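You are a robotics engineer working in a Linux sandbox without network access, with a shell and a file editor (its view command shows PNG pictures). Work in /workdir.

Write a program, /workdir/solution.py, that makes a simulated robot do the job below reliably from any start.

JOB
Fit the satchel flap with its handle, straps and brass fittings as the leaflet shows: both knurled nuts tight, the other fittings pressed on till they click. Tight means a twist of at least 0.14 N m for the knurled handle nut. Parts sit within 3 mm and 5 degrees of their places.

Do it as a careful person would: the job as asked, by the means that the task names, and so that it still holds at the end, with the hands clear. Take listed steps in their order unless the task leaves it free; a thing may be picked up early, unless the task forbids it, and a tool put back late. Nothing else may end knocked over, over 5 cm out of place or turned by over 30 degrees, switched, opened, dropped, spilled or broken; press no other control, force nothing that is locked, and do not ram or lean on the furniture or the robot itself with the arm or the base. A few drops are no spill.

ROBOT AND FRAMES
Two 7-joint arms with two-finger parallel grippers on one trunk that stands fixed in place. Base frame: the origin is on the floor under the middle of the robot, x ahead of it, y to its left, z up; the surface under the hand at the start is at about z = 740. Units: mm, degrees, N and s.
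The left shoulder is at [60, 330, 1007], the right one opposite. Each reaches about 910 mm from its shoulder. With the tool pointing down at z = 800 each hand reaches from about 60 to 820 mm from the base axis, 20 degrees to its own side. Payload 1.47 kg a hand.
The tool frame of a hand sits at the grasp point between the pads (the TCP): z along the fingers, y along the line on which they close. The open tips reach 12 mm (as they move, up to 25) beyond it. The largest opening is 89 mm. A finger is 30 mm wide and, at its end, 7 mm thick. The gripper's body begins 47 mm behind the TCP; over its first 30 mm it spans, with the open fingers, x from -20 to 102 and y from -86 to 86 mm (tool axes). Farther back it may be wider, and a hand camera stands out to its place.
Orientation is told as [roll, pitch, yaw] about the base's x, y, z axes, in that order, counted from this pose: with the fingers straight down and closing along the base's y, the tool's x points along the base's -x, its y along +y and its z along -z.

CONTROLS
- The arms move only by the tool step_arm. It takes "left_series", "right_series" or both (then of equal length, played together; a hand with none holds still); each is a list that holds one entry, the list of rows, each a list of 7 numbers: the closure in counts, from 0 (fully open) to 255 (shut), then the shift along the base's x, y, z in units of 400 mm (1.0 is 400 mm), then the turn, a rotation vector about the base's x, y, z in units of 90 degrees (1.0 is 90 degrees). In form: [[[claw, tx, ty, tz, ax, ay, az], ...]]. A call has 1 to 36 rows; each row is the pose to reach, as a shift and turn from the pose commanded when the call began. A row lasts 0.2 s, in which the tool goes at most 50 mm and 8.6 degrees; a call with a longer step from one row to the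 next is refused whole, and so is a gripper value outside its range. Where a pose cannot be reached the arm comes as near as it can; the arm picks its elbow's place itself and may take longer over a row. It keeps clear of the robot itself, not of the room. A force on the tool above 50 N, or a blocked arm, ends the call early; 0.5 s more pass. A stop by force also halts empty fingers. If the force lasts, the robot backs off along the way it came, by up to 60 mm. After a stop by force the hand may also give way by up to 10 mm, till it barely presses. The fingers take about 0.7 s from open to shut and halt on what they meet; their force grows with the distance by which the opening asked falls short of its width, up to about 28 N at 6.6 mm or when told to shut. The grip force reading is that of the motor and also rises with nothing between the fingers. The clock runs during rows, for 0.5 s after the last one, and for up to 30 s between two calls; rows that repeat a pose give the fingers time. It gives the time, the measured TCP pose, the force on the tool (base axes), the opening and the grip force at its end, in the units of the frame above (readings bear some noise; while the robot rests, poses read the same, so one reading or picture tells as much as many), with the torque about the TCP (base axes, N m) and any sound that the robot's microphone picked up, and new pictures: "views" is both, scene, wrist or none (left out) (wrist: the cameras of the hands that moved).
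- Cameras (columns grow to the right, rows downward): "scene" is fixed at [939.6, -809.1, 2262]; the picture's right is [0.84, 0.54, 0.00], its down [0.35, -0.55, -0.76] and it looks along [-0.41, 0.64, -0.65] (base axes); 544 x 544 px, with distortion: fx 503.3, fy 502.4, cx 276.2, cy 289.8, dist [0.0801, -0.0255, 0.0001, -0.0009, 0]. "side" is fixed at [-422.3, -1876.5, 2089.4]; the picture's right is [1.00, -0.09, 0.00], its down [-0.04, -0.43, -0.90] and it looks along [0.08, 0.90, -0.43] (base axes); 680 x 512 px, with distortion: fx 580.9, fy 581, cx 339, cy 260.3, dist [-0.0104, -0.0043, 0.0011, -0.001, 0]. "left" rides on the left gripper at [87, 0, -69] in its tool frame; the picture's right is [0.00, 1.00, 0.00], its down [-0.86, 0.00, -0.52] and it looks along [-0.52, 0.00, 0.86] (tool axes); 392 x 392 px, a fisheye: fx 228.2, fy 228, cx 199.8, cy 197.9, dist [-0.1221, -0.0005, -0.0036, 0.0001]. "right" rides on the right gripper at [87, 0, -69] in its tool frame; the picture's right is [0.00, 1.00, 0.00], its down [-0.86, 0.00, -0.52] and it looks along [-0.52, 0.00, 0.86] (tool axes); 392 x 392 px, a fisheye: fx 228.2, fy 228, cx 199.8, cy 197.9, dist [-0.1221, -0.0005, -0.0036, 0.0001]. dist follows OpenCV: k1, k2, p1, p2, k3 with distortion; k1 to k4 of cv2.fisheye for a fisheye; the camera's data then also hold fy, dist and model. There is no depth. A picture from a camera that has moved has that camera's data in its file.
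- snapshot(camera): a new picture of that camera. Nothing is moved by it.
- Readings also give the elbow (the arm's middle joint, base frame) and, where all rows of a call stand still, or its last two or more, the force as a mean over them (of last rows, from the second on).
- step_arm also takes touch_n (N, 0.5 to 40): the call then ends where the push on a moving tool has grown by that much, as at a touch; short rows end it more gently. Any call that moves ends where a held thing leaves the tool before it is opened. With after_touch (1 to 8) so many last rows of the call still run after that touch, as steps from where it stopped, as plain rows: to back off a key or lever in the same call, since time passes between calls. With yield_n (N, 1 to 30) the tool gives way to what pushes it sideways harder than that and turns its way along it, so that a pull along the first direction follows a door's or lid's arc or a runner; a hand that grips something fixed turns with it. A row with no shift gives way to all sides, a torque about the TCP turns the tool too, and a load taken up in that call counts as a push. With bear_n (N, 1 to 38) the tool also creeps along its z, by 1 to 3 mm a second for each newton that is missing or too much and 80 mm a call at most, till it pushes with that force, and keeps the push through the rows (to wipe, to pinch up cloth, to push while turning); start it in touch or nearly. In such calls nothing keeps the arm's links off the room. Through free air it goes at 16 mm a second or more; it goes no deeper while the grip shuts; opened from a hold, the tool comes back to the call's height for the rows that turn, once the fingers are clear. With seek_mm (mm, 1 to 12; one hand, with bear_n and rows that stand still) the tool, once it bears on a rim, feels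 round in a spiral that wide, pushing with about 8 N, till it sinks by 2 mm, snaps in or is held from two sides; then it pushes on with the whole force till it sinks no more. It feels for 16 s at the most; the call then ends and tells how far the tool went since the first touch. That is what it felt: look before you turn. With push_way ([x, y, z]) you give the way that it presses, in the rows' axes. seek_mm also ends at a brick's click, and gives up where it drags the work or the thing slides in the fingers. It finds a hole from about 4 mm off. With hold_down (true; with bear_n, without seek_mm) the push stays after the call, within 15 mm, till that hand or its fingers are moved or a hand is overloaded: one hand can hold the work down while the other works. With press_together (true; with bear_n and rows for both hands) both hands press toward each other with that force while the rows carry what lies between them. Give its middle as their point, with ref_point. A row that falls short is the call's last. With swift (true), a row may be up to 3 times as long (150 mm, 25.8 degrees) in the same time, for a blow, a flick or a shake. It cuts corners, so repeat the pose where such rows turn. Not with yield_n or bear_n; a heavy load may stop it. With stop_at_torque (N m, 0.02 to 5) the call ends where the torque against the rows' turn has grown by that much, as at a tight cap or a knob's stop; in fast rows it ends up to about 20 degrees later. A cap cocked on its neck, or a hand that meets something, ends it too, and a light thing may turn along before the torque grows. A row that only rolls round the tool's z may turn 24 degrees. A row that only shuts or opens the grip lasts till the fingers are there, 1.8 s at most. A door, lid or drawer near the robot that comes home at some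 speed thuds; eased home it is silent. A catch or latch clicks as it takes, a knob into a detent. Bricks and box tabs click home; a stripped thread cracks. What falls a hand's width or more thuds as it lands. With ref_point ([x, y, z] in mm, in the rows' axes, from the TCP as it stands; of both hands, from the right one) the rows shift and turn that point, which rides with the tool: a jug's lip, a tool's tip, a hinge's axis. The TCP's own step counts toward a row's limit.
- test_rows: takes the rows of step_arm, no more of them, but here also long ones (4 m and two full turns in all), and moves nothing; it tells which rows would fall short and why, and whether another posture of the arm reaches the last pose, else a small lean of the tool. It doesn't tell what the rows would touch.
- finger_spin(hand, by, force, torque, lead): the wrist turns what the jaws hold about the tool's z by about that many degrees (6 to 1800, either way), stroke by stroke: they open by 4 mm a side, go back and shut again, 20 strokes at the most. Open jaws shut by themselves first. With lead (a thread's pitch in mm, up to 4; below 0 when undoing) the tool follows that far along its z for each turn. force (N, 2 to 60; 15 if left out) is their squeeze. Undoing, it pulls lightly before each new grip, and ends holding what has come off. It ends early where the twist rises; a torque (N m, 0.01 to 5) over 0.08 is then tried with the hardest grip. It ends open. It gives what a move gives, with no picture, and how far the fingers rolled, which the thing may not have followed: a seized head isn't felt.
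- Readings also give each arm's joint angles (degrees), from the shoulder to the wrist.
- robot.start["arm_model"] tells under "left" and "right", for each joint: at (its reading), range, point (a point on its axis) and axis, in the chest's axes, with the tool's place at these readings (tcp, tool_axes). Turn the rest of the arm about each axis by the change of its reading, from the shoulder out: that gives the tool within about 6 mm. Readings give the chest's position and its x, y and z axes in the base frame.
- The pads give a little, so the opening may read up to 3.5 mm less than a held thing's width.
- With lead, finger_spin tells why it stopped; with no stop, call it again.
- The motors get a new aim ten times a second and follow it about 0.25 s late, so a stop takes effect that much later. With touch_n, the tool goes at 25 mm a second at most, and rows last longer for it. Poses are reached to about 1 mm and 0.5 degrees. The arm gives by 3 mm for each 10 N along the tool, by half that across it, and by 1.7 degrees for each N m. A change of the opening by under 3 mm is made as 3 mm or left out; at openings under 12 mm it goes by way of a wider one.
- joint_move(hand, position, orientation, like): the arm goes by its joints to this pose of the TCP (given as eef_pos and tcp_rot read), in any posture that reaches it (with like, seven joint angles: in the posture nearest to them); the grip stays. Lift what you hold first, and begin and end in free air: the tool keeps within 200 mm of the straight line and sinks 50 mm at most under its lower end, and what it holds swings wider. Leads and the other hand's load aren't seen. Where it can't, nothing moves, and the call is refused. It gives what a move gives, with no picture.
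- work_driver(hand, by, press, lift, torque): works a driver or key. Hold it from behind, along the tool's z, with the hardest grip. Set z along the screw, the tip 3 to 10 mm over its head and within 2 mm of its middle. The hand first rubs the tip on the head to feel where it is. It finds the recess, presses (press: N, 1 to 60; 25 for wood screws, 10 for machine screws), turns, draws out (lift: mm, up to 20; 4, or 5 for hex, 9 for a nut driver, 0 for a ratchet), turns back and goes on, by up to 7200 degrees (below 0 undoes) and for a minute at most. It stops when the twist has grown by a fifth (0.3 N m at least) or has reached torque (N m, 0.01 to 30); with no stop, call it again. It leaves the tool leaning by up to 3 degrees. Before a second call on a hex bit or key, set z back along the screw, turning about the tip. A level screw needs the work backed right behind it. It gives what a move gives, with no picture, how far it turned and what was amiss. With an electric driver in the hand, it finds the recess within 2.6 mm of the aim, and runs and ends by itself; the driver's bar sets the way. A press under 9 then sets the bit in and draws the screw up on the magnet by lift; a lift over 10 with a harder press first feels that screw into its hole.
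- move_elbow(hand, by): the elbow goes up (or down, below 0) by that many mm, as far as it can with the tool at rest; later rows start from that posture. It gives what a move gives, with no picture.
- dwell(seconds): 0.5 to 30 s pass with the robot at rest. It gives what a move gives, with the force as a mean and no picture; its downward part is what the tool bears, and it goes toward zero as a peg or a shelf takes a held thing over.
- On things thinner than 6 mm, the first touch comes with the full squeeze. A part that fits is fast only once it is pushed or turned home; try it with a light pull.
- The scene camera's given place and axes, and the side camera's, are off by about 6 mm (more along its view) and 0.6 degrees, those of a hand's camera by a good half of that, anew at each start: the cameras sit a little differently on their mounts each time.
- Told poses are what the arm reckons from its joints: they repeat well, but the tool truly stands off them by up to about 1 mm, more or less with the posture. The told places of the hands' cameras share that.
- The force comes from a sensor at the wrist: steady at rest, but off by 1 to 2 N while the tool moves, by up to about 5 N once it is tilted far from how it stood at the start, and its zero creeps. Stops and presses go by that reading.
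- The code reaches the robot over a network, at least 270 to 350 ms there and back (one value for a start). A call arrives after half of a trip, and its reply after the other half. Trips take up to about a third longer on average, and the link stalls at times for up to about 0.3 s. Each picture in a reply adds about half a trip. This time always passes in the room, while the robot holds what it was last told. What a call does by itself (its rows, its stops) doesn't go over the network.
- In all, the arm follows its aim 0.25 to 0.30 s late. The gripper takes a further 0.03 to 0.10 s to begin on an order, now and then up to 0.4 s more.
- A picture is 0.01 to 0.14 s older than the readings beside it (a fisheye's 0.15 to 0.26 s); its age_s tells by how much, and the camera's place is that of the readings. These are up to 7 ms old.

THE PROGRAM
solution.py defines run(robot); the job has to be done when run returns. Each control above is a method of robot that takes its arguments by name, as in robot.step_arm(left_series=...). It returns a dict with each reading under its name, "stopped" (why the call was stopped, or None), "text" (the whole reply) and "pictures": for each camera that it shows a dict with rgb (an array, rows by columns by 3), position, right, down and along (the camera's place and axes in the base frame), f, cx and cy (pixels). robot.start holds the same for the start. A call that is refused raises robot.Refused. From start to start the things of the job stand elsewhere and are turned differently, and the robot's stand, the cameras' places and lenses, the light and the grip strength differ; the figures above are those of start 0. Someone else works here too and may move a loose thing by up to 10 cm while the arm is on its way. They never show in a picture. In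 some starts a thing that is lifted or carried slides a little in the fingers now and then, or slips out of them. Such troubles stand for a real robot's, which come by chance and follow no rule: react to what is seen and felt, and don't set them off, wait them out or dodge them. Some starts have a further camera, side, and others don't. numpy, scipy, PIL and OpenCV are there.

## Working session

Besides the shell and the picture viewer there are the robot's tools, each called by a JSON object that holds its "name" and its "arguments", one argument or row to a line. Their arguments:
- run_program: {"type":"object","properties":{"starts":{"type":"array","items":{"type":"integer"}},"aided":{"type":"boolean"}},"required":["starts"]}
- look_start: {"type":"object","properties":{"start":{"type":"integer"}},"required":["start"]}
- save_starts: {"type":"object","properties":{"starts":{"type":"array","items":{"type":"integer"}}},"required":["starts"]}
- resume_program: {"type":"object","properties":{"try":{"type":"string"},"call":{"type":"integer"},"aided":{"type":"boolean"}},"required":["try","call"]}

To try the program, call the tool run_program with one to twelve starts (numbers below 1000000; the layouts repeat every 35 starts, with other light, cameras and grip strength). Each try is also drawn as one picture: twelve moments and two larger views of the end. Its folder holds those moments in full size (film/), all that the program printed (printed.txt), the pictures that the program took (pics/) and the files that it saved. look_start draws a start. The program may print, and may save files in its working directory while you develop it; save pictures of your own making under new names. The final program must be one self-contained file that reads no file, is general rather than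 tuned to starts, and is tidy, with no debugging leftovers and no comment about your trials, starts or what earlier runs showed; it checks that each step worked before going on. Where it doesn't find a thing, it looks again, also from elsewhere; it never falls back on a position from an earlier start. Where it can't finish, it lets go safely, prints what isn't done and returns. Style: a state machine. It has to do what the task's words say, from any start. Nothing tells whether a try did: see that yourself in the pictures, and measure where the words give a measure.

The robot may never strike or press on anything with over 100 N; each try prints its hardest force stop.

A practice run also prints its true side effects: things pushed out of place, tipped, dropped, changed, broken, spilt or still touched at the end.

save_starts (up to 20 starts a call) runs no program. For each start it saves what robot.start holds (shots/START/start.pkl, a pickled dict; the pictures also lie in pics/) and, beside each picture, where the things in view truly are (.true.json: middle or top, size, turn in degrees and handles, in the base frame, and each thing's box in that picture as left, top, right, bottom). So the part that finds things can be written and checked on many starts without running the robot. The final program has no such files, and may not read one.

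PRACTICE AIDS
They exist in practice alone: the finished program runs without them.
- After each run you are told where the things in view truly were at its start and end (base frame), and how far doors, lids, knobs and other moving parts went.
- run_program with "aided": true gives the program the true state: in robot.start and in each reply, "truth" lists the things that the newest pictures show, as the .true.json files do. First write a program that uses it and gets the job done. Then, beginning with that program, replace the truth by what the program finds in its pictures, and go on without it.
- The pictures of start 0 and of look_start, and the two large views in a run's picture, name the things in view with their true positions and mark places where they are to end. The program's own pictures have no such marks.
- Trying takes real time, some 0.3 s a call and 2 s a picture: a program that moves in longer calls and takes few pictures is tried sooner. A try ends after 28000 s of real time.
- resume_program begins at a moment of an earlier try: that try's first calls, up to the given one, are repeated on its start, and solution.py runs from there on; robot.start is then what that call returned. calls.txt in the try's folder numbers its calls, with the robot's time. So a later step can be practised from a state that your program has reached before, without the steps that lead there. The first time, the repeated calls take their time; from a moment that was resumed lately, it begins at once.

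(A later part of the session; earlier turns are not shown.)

View /tmp/a.png

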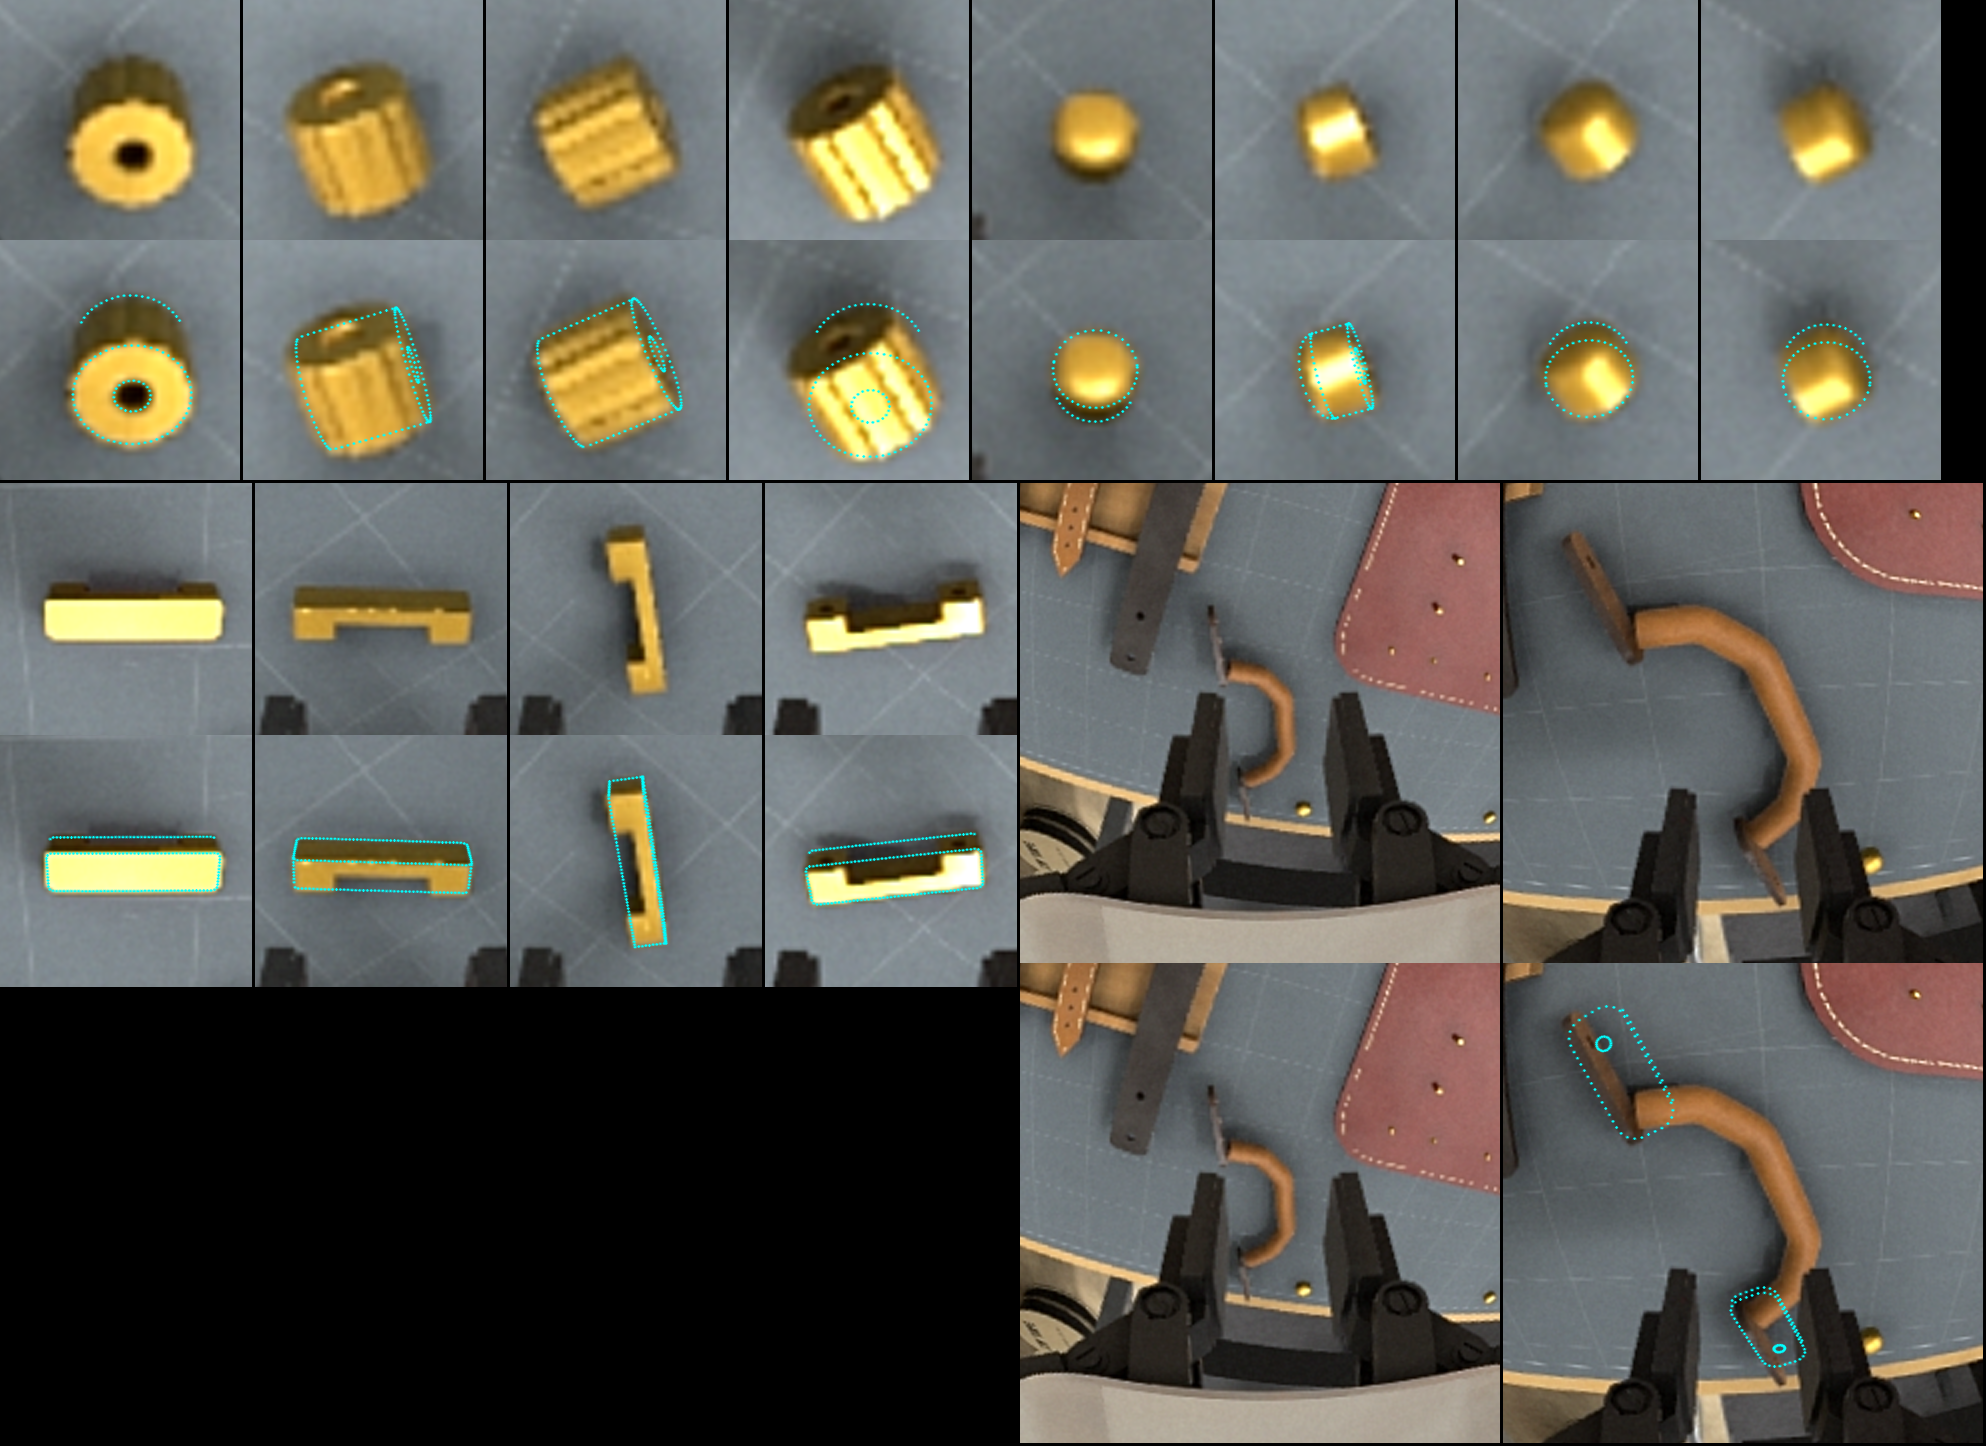

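```bash
cd /workdir; ls dev; wc -l dev/p*.py; cat dev/p0_head.py dev/p1_shapes.py
```

```text
base.py
cal5.pkl
calib0.py
cam.py
col.py
dv.py
e1.py
e10.py
e11.py
e12.py
e2.py
e3.py
e4.py
e5.py
e6.py
e7.py
e8.py
e9.py
ed.py
kin.py
lay.py
lg.sh
mk.sh
mont.py
old
p0_head.py
p1_shapes.py
p2_view.py
p3_find.py
p5_arm.py
p6_bench.py
p7_plan.py
p8_job.py
pr.sh
prep.py
s1.py
s2.py
sv.py
t1.py
v1.py
v2.py
v3.py
x1.py
x2.py
x_lib.py
xlib.py
z_dev.py
  108 dev/p0_head.py
  193 dev/p1_shapes.py
  123 dev/p2_view.py
  167 dev/p3_find.py
  202 dev/p5_arm.py
  166 dev/p6_bench.py
  212 dev/p7_plan.py
  438 dev/p8_job.py
   18 dev/prep.py
 1627 total
"""Fits the satchel flap with its handle, straps and brass fittings, in the leaflet's order.

Lengths are in mm and angles in degrees. A pose is (x, y, z, yaw) of a part's underside middle.
A stance is (x, y, z, facing, pitch, roll) of a tool: its camera stands out toward facing, pitch
leans the fingers that way, about the line on which they close, and roll leans them to the left of it.
"""
import copy
import enum
import functools
import itertools
from collections import namedtuple

import cv2
import numpy as np
from scipy.ndimage import maximum_filter1d, median_filter
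from scipy.optimize import least_squares
from scipy.spatial import ConvexHull
from scipy.spatial.transform import Rotation

UP = np.array([0.0, 0.0, 1.0])
TABLE = 740.0
NEVER = 1e6     # the cost of what cannot be done
CAMERA_IN_TOOL = np.array([86.8, 0.0, -69.5])


class Trouble(Exception):
    """A step did not go as it was meant to."""


def unit(v):
    v = np.asarray(v, float)
    return v / (np.linalg.norm(v, axis=-1, keepdims=True) + 1e-12)


def wrap(angle, period=360.0):
    return (angle + period / 2) % period - period / 2


def heading(yaw):
    yaw = np.radians(yaw)
    return np.stack([np.cos(yaw), np.sin(yaw), 0 * yaw], -1)


def bearing(v):
    return np.degrees(np.arctan2(v[..., 1], v[..., 0]))


def apart(a, b):
    """Distance in the table's plane."""
    return np.linalg.norm(np.asarray(a, float)[..., :2] - np.asarray(b, float)[..., :2], axis=-1)


def turn(rotvec):
    return Rotation.from_rotvec(rotvec, degrees=True).as_matrix()


def rotvec_of(matrix):
    return Rotation.from_matrix(matrix).as_rotvec(degrees=True)


def carry(poses, points):
    """Points of a part's own frame in the base frame, for one pose or an array of poses."""
    poses, points = np.asarray(poses, float), np.asarray(points, float)
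    poses = poses.reshape(poses.shape[:-1] + (1,) * (points.ndim - 1) + (4,))
    c, s = np.cos(np.radians(poses[..., 3])), np.sin(np.radians(poses[..., 3]))
    x, y, z = points[..., 0], points[..., 1], points[..., 2]
    return np.stack([poses[..., 0] + c * x - s * y, poses[..., 1] + s * x + c * y, poses[..., 2] + z], -1)


def local(pose, points):
    """Points of the base frame in a part's own frame."""
    pose = np.asarray(pose, float)
    offset, way = np.asarray(points, float) - pose[..., :3], heading(pose[..., 3])
    return np.stack([(offset * way).sum(-1), (offset * np.cross(UP, way)).sum(-1), offset[..., 2]], -1)


def compose(pose, inner):
    return np.append(carry(pose, inner[:3]), pose[3] + inner[3])


def relative(pose, outer):
    return np.append(local(pose[:4], outer[:3]), outer[3] - pose[3])


def tool_axes(stances):
    """The tool's x, y and z axes, as columns."""
    stances = np.asarray(stances, float)
    ahead, pitch, roll = heading(stances[..., 3]), np.radians(stances[..., 4:5]), np.radians(stances[..., 5:6])
    up = UP * np.cos(roll) + np.cross(ahead, UP) * np.sin(roll)
    x, z = ahead * np.cos(pitch) + up * np.sin(pitch), ahead * np.sin(pitch) - up * np.cos(pitch)
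    return np.stack([x, np.cross(z, x), z], -1)


def stance_for(point, in_tool, *angles):
    """The stances that bring a point of the tool to points of the room."""
    stances = np.stack(np.broadcast_arrays(*np.moveaxis(point, -1, 0)[:3], *angles), -1).astype(float)
    stances[..., :3] -= tool_axes(stances) @ in_tool
    return stances


def drawn_back(stances, by):
    stances = np.array(stances, float)
    stances[..., :3] -= by * tool_axes(stances)[..., 2]
    return stances


def raised(stance, by):
    return stance + np.asarray(by)[..., None] * (np.arange(np.shape(stance)[-1]) == 2)


# ---------------------------------------------------------------- the things of the job

def oval(a, b, x=0.0, y=0.0):
    t = np.linspace(0, 2 * np.pi, 48, endpoint=False)
    return np.stack([x + a * np.cos(t), y + b * np.sin(t)], 1)


def slab(x0, x1, half, radii=0.5):
    """Outline of a rectangle with rounded corners, anticlockwise from its +x, +y corner."""
    corners = zip((x1, x0, x0, x1), (half, half, -half, -half), np.broadcast_to(radii, 4))
    points = []
    for k, (x, y, r) in enumerate(corners):
        t = np.radians(np.linspace(0, 90, 13) + 90 * k)
        centre = np.array([x - r * (1 if k in (0, 3) else -1), y - r * np.sign(y)])
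        points.append(centre + r * np.stack([np.cos(t), np.sin(t)], 1))
    return np.vstack(points)


def level(outline, z=0.0):
    return np.column_stack([outline, np.full(len(outline), z)])


def along_outline(outline, spacing):
    """Evenly spread points of a closed outline, with their tangents."""
    ring = np.vstack([outline, outline[:1]])
    length = np.r_[0, np.cumsum(np.linalg.norm(np.diff(ring, axis=0), axis=1))]
    at = np.linspace(0, length[-1], max(12, int(length[-1] / spacing)), endpoint=False)

    def point(s):
        s = s % length[-1]
        return np.stack([np.interp(s, length, ring[:, 0]), np.interp(s, length, ring[:, 1]), 0 * s], 1)
    return point(at), unit(point(at + 0.3) - point(at - 0.3))


def probes_across(outline, low, high, spacing, gap):
    """Pairs of points on either side of a prism's outline: on its top, beside its top, beside its foot."""
    points, tangents = along_outline(outline, spacing)
    out = np.cross(tangents, UP) * gap
    return np.stack([points - out + high * UP, points + out + high * UP, points + out + low * UP], 1)


class Shape:
    """A kind of thing. Its prisms (outline, low, high) and marks (outline, height) give the edges
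    that are looked for, its bulk (outline, high) what else stands in the way, its probes where its
    colour ends, and sure the score from which a match counts. It looks the same again after a turn
    by period; 0 stands for round. The fingertips take it at the pose grip, where it is width wide,
    or if need be up to span farther along."""

    def __init__(self, name, colour, prisms, marks=(), bulk=(), probes=(), dome=None, period=360, grain=2.0,
                 hollow=0.0, sure=0.3, grip=(0, 0, 0, 0), width=0.0, span=10.0):
        self.name, self.colour, self.dome, self.sure = name, colour, dome, sure
        self.period, self.grain, self.hollow = period, grain, hollow
        self.grip, self.width, self.span = np.array(grip, float), width, span
        self.sides = np.arange(0, 360, 180 if period else 15.0)
        self.bulk = [(outline, high) for outline, _, high in prisms] + list(bulk)
        self.solid = np.vstack([level(outline, z) for outline, high in self.bulk for z in (0, high)])
        self.corners, self.height = self.solid[:, :2], self.solid[:, 2].max()
        self.upright, self.tip = self, 0
        self.radius = np.linalg.norm(self.corners, axis=1).max()
        spacing = np.clip(self.radius / 25, 1, 3)
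        self.rims = [(*along_outline(outline, spacing), low, high) for outline, low, high in prisms]
        self.marks = [(*along_outline(outline, 0.8), z) for outline, z in marks]
        self.probes = np.vstack(probes or [probes_across(*prism, 4 * spacing, 1.5 * grain - 0.5) for prism in prisms])

    def edges(self, eye):
        """Points and tangents of the edges seen from eye, all in the thing's own frame."""
        points, tangents = [], []
        for p, t, low, high in self.rims:
            facing = (np.cross(t, UP) * unit(eye - p)).sum(1)
            top = facing > -0.1 if self.dome else (facing > 0.15) | (eye[2] > high)
            foot = (facing > 0.15) | (eye[2] < low)
            points += [p[top] + high * UP, p[foot] + low * UP]
            tangents += [t[top], t[foot]]
            for k in np.flatnonzero(facing * np.roll(facing, 1) < 0) if abs(unit(eye)[2]) < 0.6 else ():
                points.append(p[k] + np.outer(np.arange(low + 0.5, high), UP))
                tangents.append(0 * points[-1] + UP)
        for p, t, z in self.marks:
            if (eye[2] > z) == (z > 0):
                points.append(p + z * UP)
                tangents.append(t)
        if self.dome and unit(eye)[2] > -0.35:
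            radius, base, rise = self.dome
            size = np.array([radius, radius, rise])
            sight = unit((eye - base * UP) / size)
            side = unit(np.cross(sight, UP + 1e-3))
            t = np.linspace(0.15, np.pi - 0.15, 16)[:, None]
            back = np.cross(side, sight)
            points.append(base * UP + size * (side * np.cos(t) + back * np.sin(t)))
            tangents.append(unit(size * (back * np.cos(t) - side * np.sin(t))))
        return np.vstack(points), np.vstack(tangents)

    def covers(self, pose, points, margin=0.0):
        """Whether the points lie within the box around the thing, seen from above."""
        inner = local(pose, np.asarray(points)[..., :3])[..., :2]
        return ((inner > self.corners.min(0) - margin) & (inner < self.corners.max(0) + margin)).all(-1)


class Tipped(Shape):
    """A part that has tipped about its x: by 90, so that its top points to +y, or by 180."""

    def __init__(self, upright, tip, **traits):
        self.axes = turn((-tip, 0, 0))
        solid = upright.solid @ self.axes.T
        self.offset = -np.r_[(solid.min(0) + solid.max(0))[:2] / 2, solid[:, 2].min()]
        solid += self.offset
        outline, high = solid[ConvexHull(solid[:, :2]).vertices, :2], solid[:, 2].max()
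        traits.setdefault('probes', [probes_across(outline, high / 2, high / 2, 4, 2.5)])
        super().__init__(upright.name, upright.colour, [(outline, 0, high)], sure=upright.sure, **traits)
        self.upright, self.tip = upright, tip

    def edges(self, eye):
        points, tangents = self.upright.edges((eye - self.offset) @ self.axes)
        return points @ self.axes.T + self.offset, tangents @ self.axes.T


def holes(places, z):
    return [(oval(2.9, 2.9, x), z) for x in places]


def pegs(places, high):
    return [(oval(2.5, 2.5, side * x, y), high) for x, y in places for side in (-1, 1)]


def on_leaflet(across, up):
    """Points of a leaflet's leaning face, from the middle of its foot; its x leads away from the reader."""
    across, up = np.broadcast_arrays(across, up)
    return np.stack([up * np.cos(np.radians(LEAFLET_SLOPE)), across, up * np.sin(np.radians(LEAFLET_SLOPE))], -1)


def leaflet_probes():
    across, up, half = np.linspace(-195, 195, 14), np.linspace(40, 220, 8), LEAFLET_SIZE[0] / 2
    pairs = [(on_leaflet(across, 6.0), on_leaflet(across, 0.0) - (7, 0, 0))]
    pairs += [(on_leaflet(side * (half - 5), up), on_leaflet(side * (half + 7), up)) for side in (-1, 1)]
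    return [np.stack([inner, outer, outer], 1) for inner, outer in pairs]


LEAFLET_SIZE, LEAFLET_SLOPE = (420, 304), 60
LEAFLET = Shape('leaflet', 'white', [], bulk=[(slab(0, 240, 210), 265)], probes=leaflet_probes(), grain=6, hollow=20)
RACK = Shape('rack', 'wood', [(slab(-50, 50, 34), 0, 14)])
FLAP = Shape('satchel flap', 'red', [(slab(-145, 145, 105, (1, 1, 41, 41)), 0, 5)],
             bulk=pegs([(86, 70)], 25) + pegs([(118, 70)], 22) + pegs([(85, 5), (85, -32)], 16)
             + pegs([(67.5, -72), (102.5, -72), (14, -72), (24, -5)], 9.5),
             grain=8, sure=0.24, grip=(0, -5, 5.8, 90), width=52)
STITCHES, STITCH_HEIGHT = along_outline(slab(-140, 140, 100, (0.5, 0.5, 36, 36)), 4), 5.8
BAR = Shape('handle bar', 'dark', [(slab(-131, 131, 14, 6), 0, 4)], holes((-118, -86, 86, 118), 4),
            period=180, grain=3, sure=0.21, grip=(0, 0, 0.5, 0), width=28, span=90)
STRAP = Shape('pointed strap', 'tan', [(np.array([[78, 11], [-61, 11], [-78, 0], [-61, -11], [78, -11.0]]), 0, 4)],
              holes((27, 64), 4), grain=3, sure=0.28, grip=(12, 0, 0.5, 0), width=22, span=54)
TAB = Shape('ring tab', 'tan', [(slab(-41, 22, 12, (0.5, 4, 4, 0.5)), 0, 4)], holes((-29, 3), 4),
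            bulk=[(slab(14, 41, 16), 9)], grain=3, sure=0.28, grip=(-13, 0, 0.5, 0), width=24, span=21)
HANDLE = Shape('rolled handle', 'tan', [(slab(45, 100, 12, 8), 0, 4), (slab(-100, -45, 12, 8), 0, 4)],
               holes((-86, 86), 4), bulk=[(slab(-58, 58, 7), 22), (slab(-50, 50, 7), 38), (slab(-38, 38, 7), 51)],
               period=180, grain=3, hollow=45, sure=0.28, grip=(0, 0, 34, 0), width=14)
NUT = Shape('knurled handle nut', 'brass', [(oval(9.3, 9.3), 0, 16)], holes((0,), 16) + holes((0,), 0),
            period=0, hollow=6, sure=0.36, grip=(0, 0, 4, 0), width=18.6)
CAP = Shape('rivet cap', 'brass', [(oval(7, 7), 0, 6)], holes((0,), 0), bulk=[(oval(5, 5), 9.5)], dome=(7, 6, 3.5),
            period=0, sure=0.3, grip=(0, 0, 1.5, 0), width=14)
KEEPER = Shape('strap keeper', 'brass', [(slab(-23, 23, 6, 1.5), 0, 8.5)],
               period=180, sure=0.31, grip=(0, 0, 4.6, 0), width=12, span=24)
FRAME = Shape('name card frame', 'card', [(slab(-32, 32, 19, 3), 0, 8)], [(slab(-26, 26, 13), 8)],
              probes=[probes_across(slab(-26, 26, 13), 8, 8, 5, 3)],
              period=180, sure=0.35, grip=(0, 0, 2, 0), width=38, span=30)
LOCK = Shape('oval turn lock', 'brass', [(oval(22, 15), 0, 7)], bulk=[(slab(-11, 11, 3), 18)],
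             period=180, sure=0.34, grip=(0, 0, 2, 0), width=30)
TIPPED = (Tipped(NUT, 90, period=180, hollow=4, grip=(0, 0, 3, 90), width=18.6),
          Tipped(CAP, 90, grip=(0, -1.5, 1.5, 90), width=14),
          Tipped(CAP, 180, period=0, hollow=5, grip=(0, 0, 2, 0), width=14),
          Tipped(KEEPER, 90, grip=(0, 0, 1.5, 90), width=46),
          Tipped(KEEPER, 180, period=180, grip=(0, 0, 1.5, 90), width=46),
          Tipped(HANDLE, 90, grain=3, hollow=45, grip=(0, 18.5, 2, 0), width=14))

LARGEST_FIRST = (BAR, HANDLE, STRAP, TAB, FRAME, LOCK, KEEPER, NUT, CAP)


def postures(shape):
    """The ways in which a part may lie."""
    return [shape.upright] + [tipped for tipped in TIPPED if tipped.upright is shape.upright]


LEATHER, RACKED = (BAR, TAB, HANDLE, STRAP), (BAR, TAB, STRAP)

# The leaflet's steps: a part, its pose on the flap, and the height of the posts that take it.
Place = namedtuple('Place', 'shape pose posts')
PLACES = ([Place(BAR, (0, 70, 5, 0), 22), Place(TAB, (115, 70, 9, 0), 22), Place(TAB, (-115, 70, 9, 180), 22),
           Place(HANDLE, (0, 70, 13, 0), 25)]
          + [Place(NUT, (x, 70, 17, 0), 25) for x in (86, -86)]
          + [Place(STRAP, (x, -59, 5, 90), 16) for x in (85, -85)]
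          + [Place(CAP, (x, 70, 13, 0), 22) for x in (118, -118)]
          + [Place(CAP, (x, y, 9, 0), 16) for x in (85, -85) for y in (5, -32)]
          + [Place(KEEPER, (x, -72, 5, 0), 9.5) for x in (85, -85)]
          + [Place(FRAME, (0, -5, 5, 0), 9.5), Place(LOCK, (0, -72, 5, 0), 9.5)])
```

```bash
cd /workdir; cat dev/p2_view.py
```

```text
# ---------------------------------------------------------------- pictures

def tip_reach(opening):
    """How far the fingertips stand beyond the TCP."""
    return np.interp(opening, (0, 14, 26, 38, 50, 70, 89), (24.6, 25.0, 24.6, 23.8, 22.2, 18.0, 11.5))


def box_points(box, spacing):
    counts = [int(np.ceil(abs(b - a) / spacing)) + 1 for a, b in box]
    return np.array(list(itertools.product(*(np.linspace(a, b, n) for (a, b), n in zip(box, counts)))))


def finger_boxes(opening):
    """Boxes, in the tool's axes, around the fingertips, the fingers and their links."""
    tip, half = tip_reach(opening), opening / 2
    return [((-x, x), (side * max(half - inner, 0), side * (half + outer)), z) for side in (-1, 1)
            for x, inner, outer, z in ((15, 0, 7.5, (tip - 14, tip)), (15, 0, 15, (tip - 42, tip - 14)),
                                       (19, 2, 38, (-47, tip - 42)))]


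def white_balance(rgb):
    """Gains that make the gripper's white body, at the foot of a hand camera's picture, grey."""
    rows, columns = rgb.shape[:2]
    white = np.median(rgb[int(0.91 * rows):int(0.97 * rows), int(0.38 * columns):int(0.64 * columns)], (0, 1))
    return white.mean() / white


def ramp(value, zero, one):
    return np.clip((value - zero) / (one - zero), 0, 1)


def sample(image, uv, mode=cv2.INTER_LINEAR):
    count = uv.size // 2
    flat = np.zeros((count // 256 + 1, 256, 2), np.float32)
    flat.reshape(-1, 2)[:count] = uv.reshape(-1, 2)
    values = cv2.remap(image, flat, None, mode)
    return values.reshape((-1,) + image.shape[2:])[:count].reshape(uv.shape[:-1] + image.shape[2:])


class View:
    """One picture of a hand camera."""
    ZOOM = 3

    def __init__(self, picture, arm):
        u, _, v = np.linalg.svd(np.array([picture['right'], picture['down'], picture['along']], float))
        self.told_axes, self.told_eye = u @ v, arm.read('eef_pos') + arm.axes @ CAMERA_IN_TOOL
        self.focus = np.array([picture['f'], picture['fy']], np.float32)
        self.middle = np.array([picture['cx'], picture['cy']], np.float32)
        self.dist = [float(k) for k in picture['dist']]
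        self.stance = arm.stance
        self.remount(arm.mount)
        self.rgb = (picture['rgb'] * arm.balance).astype(np.float32)
        self.clear = np.zeros(self.rgb.shape[:2], np.uint8)
        cv2.circle(self.clear, tuple(int(c) for c in self.middle), int(0.87 * self.focus[0]), 1, -1)
        self.clear[int(0.82 * len(self.clear)):] = 0
        for box in finger_boxes(arm.opening):
            self.hide(arm.read('eef_pos') + box_points(box, 10) @ arm.axes.T)
        self.clear = cv2.erode(self.clear, np.ones((3, 3), np.uint8))
        self.colours = colour_maps(self.rgb, self.clear)

    def remount(self, mount):
        """Applies the camera's offset from its told place: a shift and a turn in its own axes."""
        self.eye = self.told_eye + mount[:3] @ self.told_axes
        self.axes = turn(mount[3:]).T @ self.told_axes

    def project(self, points):
        c = (points - self.eye) @ self.axes.T
        r = np.hypot(c[..., 0], c[..., 1]) + 1e-9
        t = np.minimum(np.arctan2(r, c[..., 2]), 1.4)
        t2, k = t * t, self.dist
        scale = t * (1 + t2 * (k[0] + t2 * (k[1] + t2 * (k[2] + t2 * k[3])))) / r
        return c[..., :2] * scale[..., None] * self.focus + self.middle

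    def hide(self, points):
        """Leaves out what lies behind the convex body through these points."""
        cv2.fillConvexPoly(self.clear, cv2.convexHull(self.project(points).round().astype(np.int32)), 0)

    def at(self, image, points):
        return sample(image, self.project(points))

    def sees(self, points):
        return sample(self.clear, self.project(points), cv2.INTER_NEAREST) > 0

    def merit(self, points):
        """How well the picture shows level things at these points."""
        sight = self.eye - points
        return self.sees(points) * np.maximum(unit(sight)[..., 2], 0) ** 3 / np.linalg.norm(sight, axis=-1)

    def across(self, points, tangents):
        """Pixels of points on a line, and the line's normals in the picture."""
        uv = self.project(points)
        return uv, unit(self.project(points + 0.1 * tangents) - uv)[..., ::-1] * (1, -1)

    def edge_strength(self, uv, normals, blur):
        """How strongly the colour changes across the given directions."""
        left, top = np.clip(uv.min((0, 1)).astype(int) - 9, 0, None)
        right, bottom = uv.max((0, 1)).astype(int) + 10
        tone = cv2.GaussianBlur(np.log(self.rgb[top:bottom, left:right] + 25), (0, 0), blur)
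        grey = tone.mean(2, keepdims=True)
        tone = cv2.resize(grey + 1.6 * (tone - grey), None, fx=self.ZOOM, fy=self.ZOOM, interpolation=cv2.INTER_LANCZOS4)
        at, gain = (uv - (left, top) + 0.5) * self.ZOOM - 0.5, self.ZOOM * np.hypot(blur, 0.9) / 8
        slope = sum(sample(cv2.Sobel(tone, -1, 1 - k, k, scale=gain), at) * normals[..., k:k + 1] for k in (0, 1))
        return np.linalg.norm(slope, axis=-1)


def colour_maps(rgb, clear):
    """For each colour, how likely each pixel has it, and a tint that drops by about one where it ends."""
    tone = np.log(cv2.GaussianBlur(rgb, (0, 0), 0.7) + 6)
    warm, gold = tone[..., 0] - tone[..., 1], tone[..., 1] - tone[..., 2]
    light = tone.mean(2) - np.log(np.median(rgb[clear > 0].mean(1)) + 6)
    grey = ramp(np.hypot(warm, gold), 0.4, 0.25)
    tan = cv2.GaussianBlur(np.minimum(warm - 0.6 * gold, 0.3 * gold), (0, 0), 0.8)
    maps = {'brass': (ramp(gold - warm, 0.3, 0.5) * ramp(gold, 0.4, 0.55), (gold - 0.7 * warm) / 0.3),
            'tan': (ramp(tan, 0.02, 0.06) * ramp(warm, 0.18, 0.28), tan / 0.05),
            'wood': (ramp(warm, 0.06, 0.12) * ramp(gold, 0.2, 0.3) * ramp(gold - warm, 0.45, 0.35), light),
            'red': (ramp(warm - gold, 0.15, 0.3) * ramp(warm, 0.25, 0.4), (warm - gold) / 0.3),
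            'dark': (grey * ramp(light, 0.1, -0.15), -light / 0.3),
            'white': (grey * ramp(light, -0.5, -0.2), tone[..., 2] / 0.4),
            'card': (grey * ramp(light, 0.0, 0.25), -gold / 0.3),
            'mat': (ramp(np.hypot(warm + 0.09, gold + 0.05), 0.22, 0.14), light)}
    return {name: np.dstack(pair).astype(np.float32) for name, pair in maps.items()}
```

```bash
cd /workdir; cat dev/p3_find.py
```

```text
# ---------------------------------------------------------------- finding things

def grid(low, high, spacing, z):
    """Points of a level patch; rows go with x, columns with y."""
    x, y = np.meshgrid(*(np.arange(a, b, spacing) for a, b in zip(low[:2], high[:2])), indexing='ij')
    return np.stack([x, y, np.full(x.shape, z)], -1)


def disc(radius):
    return cv2.getStructuringElement(cv2.MORPH_ELLIPSE, (2 * int(radius) + 1,) * 2)


def top_view(views, colour, points):
    """A colour's map at the points, each from the picture that shows it best; zero where none does."""
    merits = [view.merit(points[::4, ::4]) for view in views]
    best = np.argmax([cv2.erode(merit, np.ones((3, 3), np.uint8)) + 0.01 * merit for merit in merits], 0)
    best = best.repeat(4, 0).repeat(4, 1)[:points.shape[0], :points.shape[1]]
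    found = np.zeros(best.shape + (2,), np.float32)
    for k, view in enumerate(views):
        some = points[best == k]
        found[best == k] = view.at(view.colours[colour], some) * view.sees(some)[:, None]
    return found


def colour_scores(views, shape, poses, stride=1):
    """For each pose, the share of the shape's outline at which its colour ends."""
    merits = np.array([view.merit(poses[:, :3]) for view in views]) + 1e-9
    if shape is LEAFLET:
        merits = np.array([local(poses, view.eye)[:, 0] < 40 for view in views]) * merits ** 0.2
    total, weight, shown = np.zeros((3, len(poses)))
    for view, merit in zip(views, merits):
        for some in np.array_split(np.flatnonzero(merit >= 0.6 * merits.max(0)), 1 + len(poses) // 1000):
            inner, beside, foot = np.moveaxis(carry(poses[some], shape.probes[::stride]), 2, 0)
            near = ((beside - inner) * (view.eye - inner)).sum(-1, keepdims=True) > 0
            inner, outer = view.project(inner), view.project(np.where(near, foot, beside))
            seen = sample(view.clear, inner, cv2.INTER_NEAREST) & sample(view.clear, outer, cv2.INTER_NEAREST)
            inner, outer = (sample(view.colours[shape.colour], uv) for uv in (inner, outer))
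            fits = seen * inner[..., 0] * np.clip(inner[..., 1] - outer[..., 1], 0, 1)
            total[some] += merit[some] * fits.sum(1)
            weight[some] += merit[some] * seen.sum(1)
            shown[some] = np.maximum(shown[some], seen.mean(1))
    return total / (weight + 1e-12) * ramp(shown, 0.1, 0.5)


def spot(views, shape, low, high, z, most, allowed=None, yaws=None):
    """Rough poses within a patch at which the shape's colour and outline show, the best first."""
    points = grid(low, high, shape.grain, z)
    likely, tint = cv2.split(top_view(views, shape.colour, points + shape.probes[0, 0, 2] * UP))
    breadth = np.ptp(shape.corners, axis=0).min()
    stands_out = cv2.morphologyEx(tint, cv2.MORPH_TOPHAT, disc((breadth / 2 + 8) / shape.grain)) > 0.4
    seeds = points[cv2.dilate(np.uint8((likely > 0.5) & stands_out), disc(shape.hollow / shape.grain)) > 0]
    if allowed:
        seeds = seeds[allowed(seeds)]
    if yaws is None:
        yaws = np.arange(0, 180 if shape.period else 1, min(np.degrees(1.5 * shape.grain / shape.radius), 10))
    poses = np.hstack([np.repeat(seeds, len(yaws), 0), np.tile(yaws, len(seeds))[:, None]])
    if not len(poses):
        return []
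    if len(poses) > 6000:
        poses = poses[np.argsort(-colour_scores(views, shape, poses, 1 + len(shape.probes) // 12))[:6000]]
    scores, found = colour_scores(views, shape, poses), []
    poses, scores = poses[scores > 0.3], scores[scores > 0.3]
    while len(poses) and len(found) < most:
        pose = poses[scores.argmax()]
        alike = shape.covers(pose, poses, shape.grain) | (apart(pose, poses) < 0.3 * shape.radius)
        top = alike & (scores > 0.95 * scores.max()) & (np.abs(poses[:, 3] - pose[3]) < 12)
        found.append(poses[top].mean(0))
        poses, scores = poses[~alike], scores[~alike]
    return found


def edge_scores(views, shape, poses, blur, centre):
    """For each pose near the centre one, the mean evidence for the shape's edges."""
    total, count = np.zeros(len(poses)), 0
    for view in views:
        points, tangents = shape.edges(local(centre, view.eye))
        shown = view.sees(carry(centre, points))
        points, tangents = points[shown], carry((0, 0, 0, centre[3]), tangents[shown])
        if shown.any():
            _, normals = view.across(carry(centre, points), tangents)
            strength = view.edge_strength(view.project(carry(poses, points)), normals, blur)
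            total, count = total + (strength / (strength + 0.25)).sum(1), count + len(points)
    return total / max(count, 10)


def fit_edges(views, shape, pose, reach):
    """The pose within reach (x, y, z, yaw, in its own axes) at which the edges fit best, and their score."""
    pose, score = np.array(pose, float), 0.0
    reach = np.array(reach, float) * (1, 1, 1, shape.period > 0)
    step = np.array([1.0, 1.0, 1.0, np.degrees(1.0 / shape.radius)])
    for blur, shrink in ((1.2, 1.0), (0.6, 0.4), (0.6, 0.16), (0.6, 0.06)):
        counts = np.ceil(reach / (step * shrink) - 1e-6).astype(int)
        moves = np.array(list(itertools.product(*(range(-n, n + 1) for n in counts)))) * step * shrink
        poses = np.column_stack([carry(pose, moves[:, :3]), pose[3] + moves[:, 3]])
        scores = edge_scores(views, shape, poses, blur, pose)
        pose, score = poses[scores.argmax()], scores.max()
        reach = np.minimum(reach, 1.2 * step * shrink)
    return pose, score


def best_views(views, point):
    merits = np.array([view.merit(point[:3]) for view in views])
    return [views[k] for k in np.argsort(-merits)[:2] if merits[k] >= 0.7 * merits.max()]


def spill(view, shape, pose):
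    """The share of a band around a brass part that is brass too, as it is around a piece of something larger."""
    points, tangents, _, high = shape.rims[0]
    band = carry(pose, points + 7 * np.cross(tangents, UP) + high / 2 * UP)
    seen = view.sees(band)
    return (shape.colour == 'brass') * view.at(view.colours['brass'], band)[seen, 0].sum() / max(seen.sum(), 1)


def judge(views, shape, pose):
    """A rough pose made exact, with a score for how well colour and edges agree with it."""
    views, options = best_views(views, pose), []
    for flip in (0, 180) if shape.period == 360 else (0,):
        middle = (shape.rims[0][0].max(0) + shape.rims[0][0].min(0)) * (flip > 0)
        start = compose(pose, np.append(middle, flip))
        fitted, edges = fit_edges(views, shape, start, (5, 3, 0, np.degrees(3 / shape.radius)))
        colour = colour_scores(views, shape, fitted[None])[0] ** 0.5 * (1 - 1.3 * spill(views[0], shape, fitted))
        options.append((edges * colour, fitted))
    return max(options, key=lambda option: option[0])


def stitches_in(view, flap, reach):
    """Which points of the flap's stitch line show within reach of where they are expected, and their pixels."""
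    points, tangents = carry(flap, STITCHES[0] + STITCH_HEIGHT * UP), carry((0, 0, 0, flap[3]), STITCHES[1])
    normals, offsets = np.cross(tangents, UP), np.arange(-reach - 2, reach + 2.01, 0.2)
    patch = (points[:, None, None] + offsets[:, None, None] * normals[:, None, None]
             + np.linspace(-2, 2, 7)[:, None] * tangents[:, None, None])
    profile = view.at(np.log(view.rgb[..., 1] + 10), patch).mean(-1)
    ridge = profile[:, 10:-10] - np.maximum(profile[:, :-20], profile[:, 20:])
    bulge = profile[:, 10:-10] - (profile[:, :-20] + profile[:, 20:]) / 2
    offsets, peak = offsets[10:-10], ridge.argmax(1)[:, None]
    weights = np.clip(bulge - 0.4 * np.take_along_axis(bulge, peak, 1), 0, None) + 1e-9
    weights *= np.abs(offsets - offsets[peak]) < 1.1
    found = points + normals * (weights @ offsets / weights.sum(1))[:, None]
    shown = view.sees(points) & (unit(view.eye - points)[:, 2] > 0.45)
    return shown & (ridge.max(1) > 0.12) & (np.abs(offsets[peak[:, 0]]) < reach - 0.3), view.project(found)


def fit_stitches(views, flap, doubt, mount=None, reaches=(6, 3, 2)):
    """The flap's pose from its stitch line, starting from one that is off by about doubt (x, y, z, yaw).
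    Given a mount, the camera's mount is fitted too. Also tells how many points of the line agree."""
    start = np.r_[flap, () if mount is None else mount]
    spread = np.r_[doubt, () if mount is None else (4, 4, 4, 0.4, 0.4, 0.4)]

    def misses(guess):
        found = []
        for view, (shown, pixels) in zip(views, sightings):
            if mount is not None:
                view.remount(guess[4:])
            uv, normals = view.across(carry(guess[:4], STITCHES[0][shown] + STITCH_HEIGHT * UP),
                                      carry((0, 0, 0, guess[3]), STITCHES[1][shown]))
            found.append(((pixels[shown] - uv) * normals).sum(1))
        return np.concatenate(found)

    guess = start
    for reach in reaches:
        sightings = [stitches_in(view, guess[:4], reach) for view in views]
        guess = least_squares(lambda g: np.r_[misses(g), 0.5 * (g - start) / spread], guess,
                              loss='soft_l1', f_scale=0.3, x_scale=spread, max_nfev=25).x
        agreeing = int((np.abs(misses(guess)) < 0.6).sum())
    return guess[:4], guess[4:], agreeing
```

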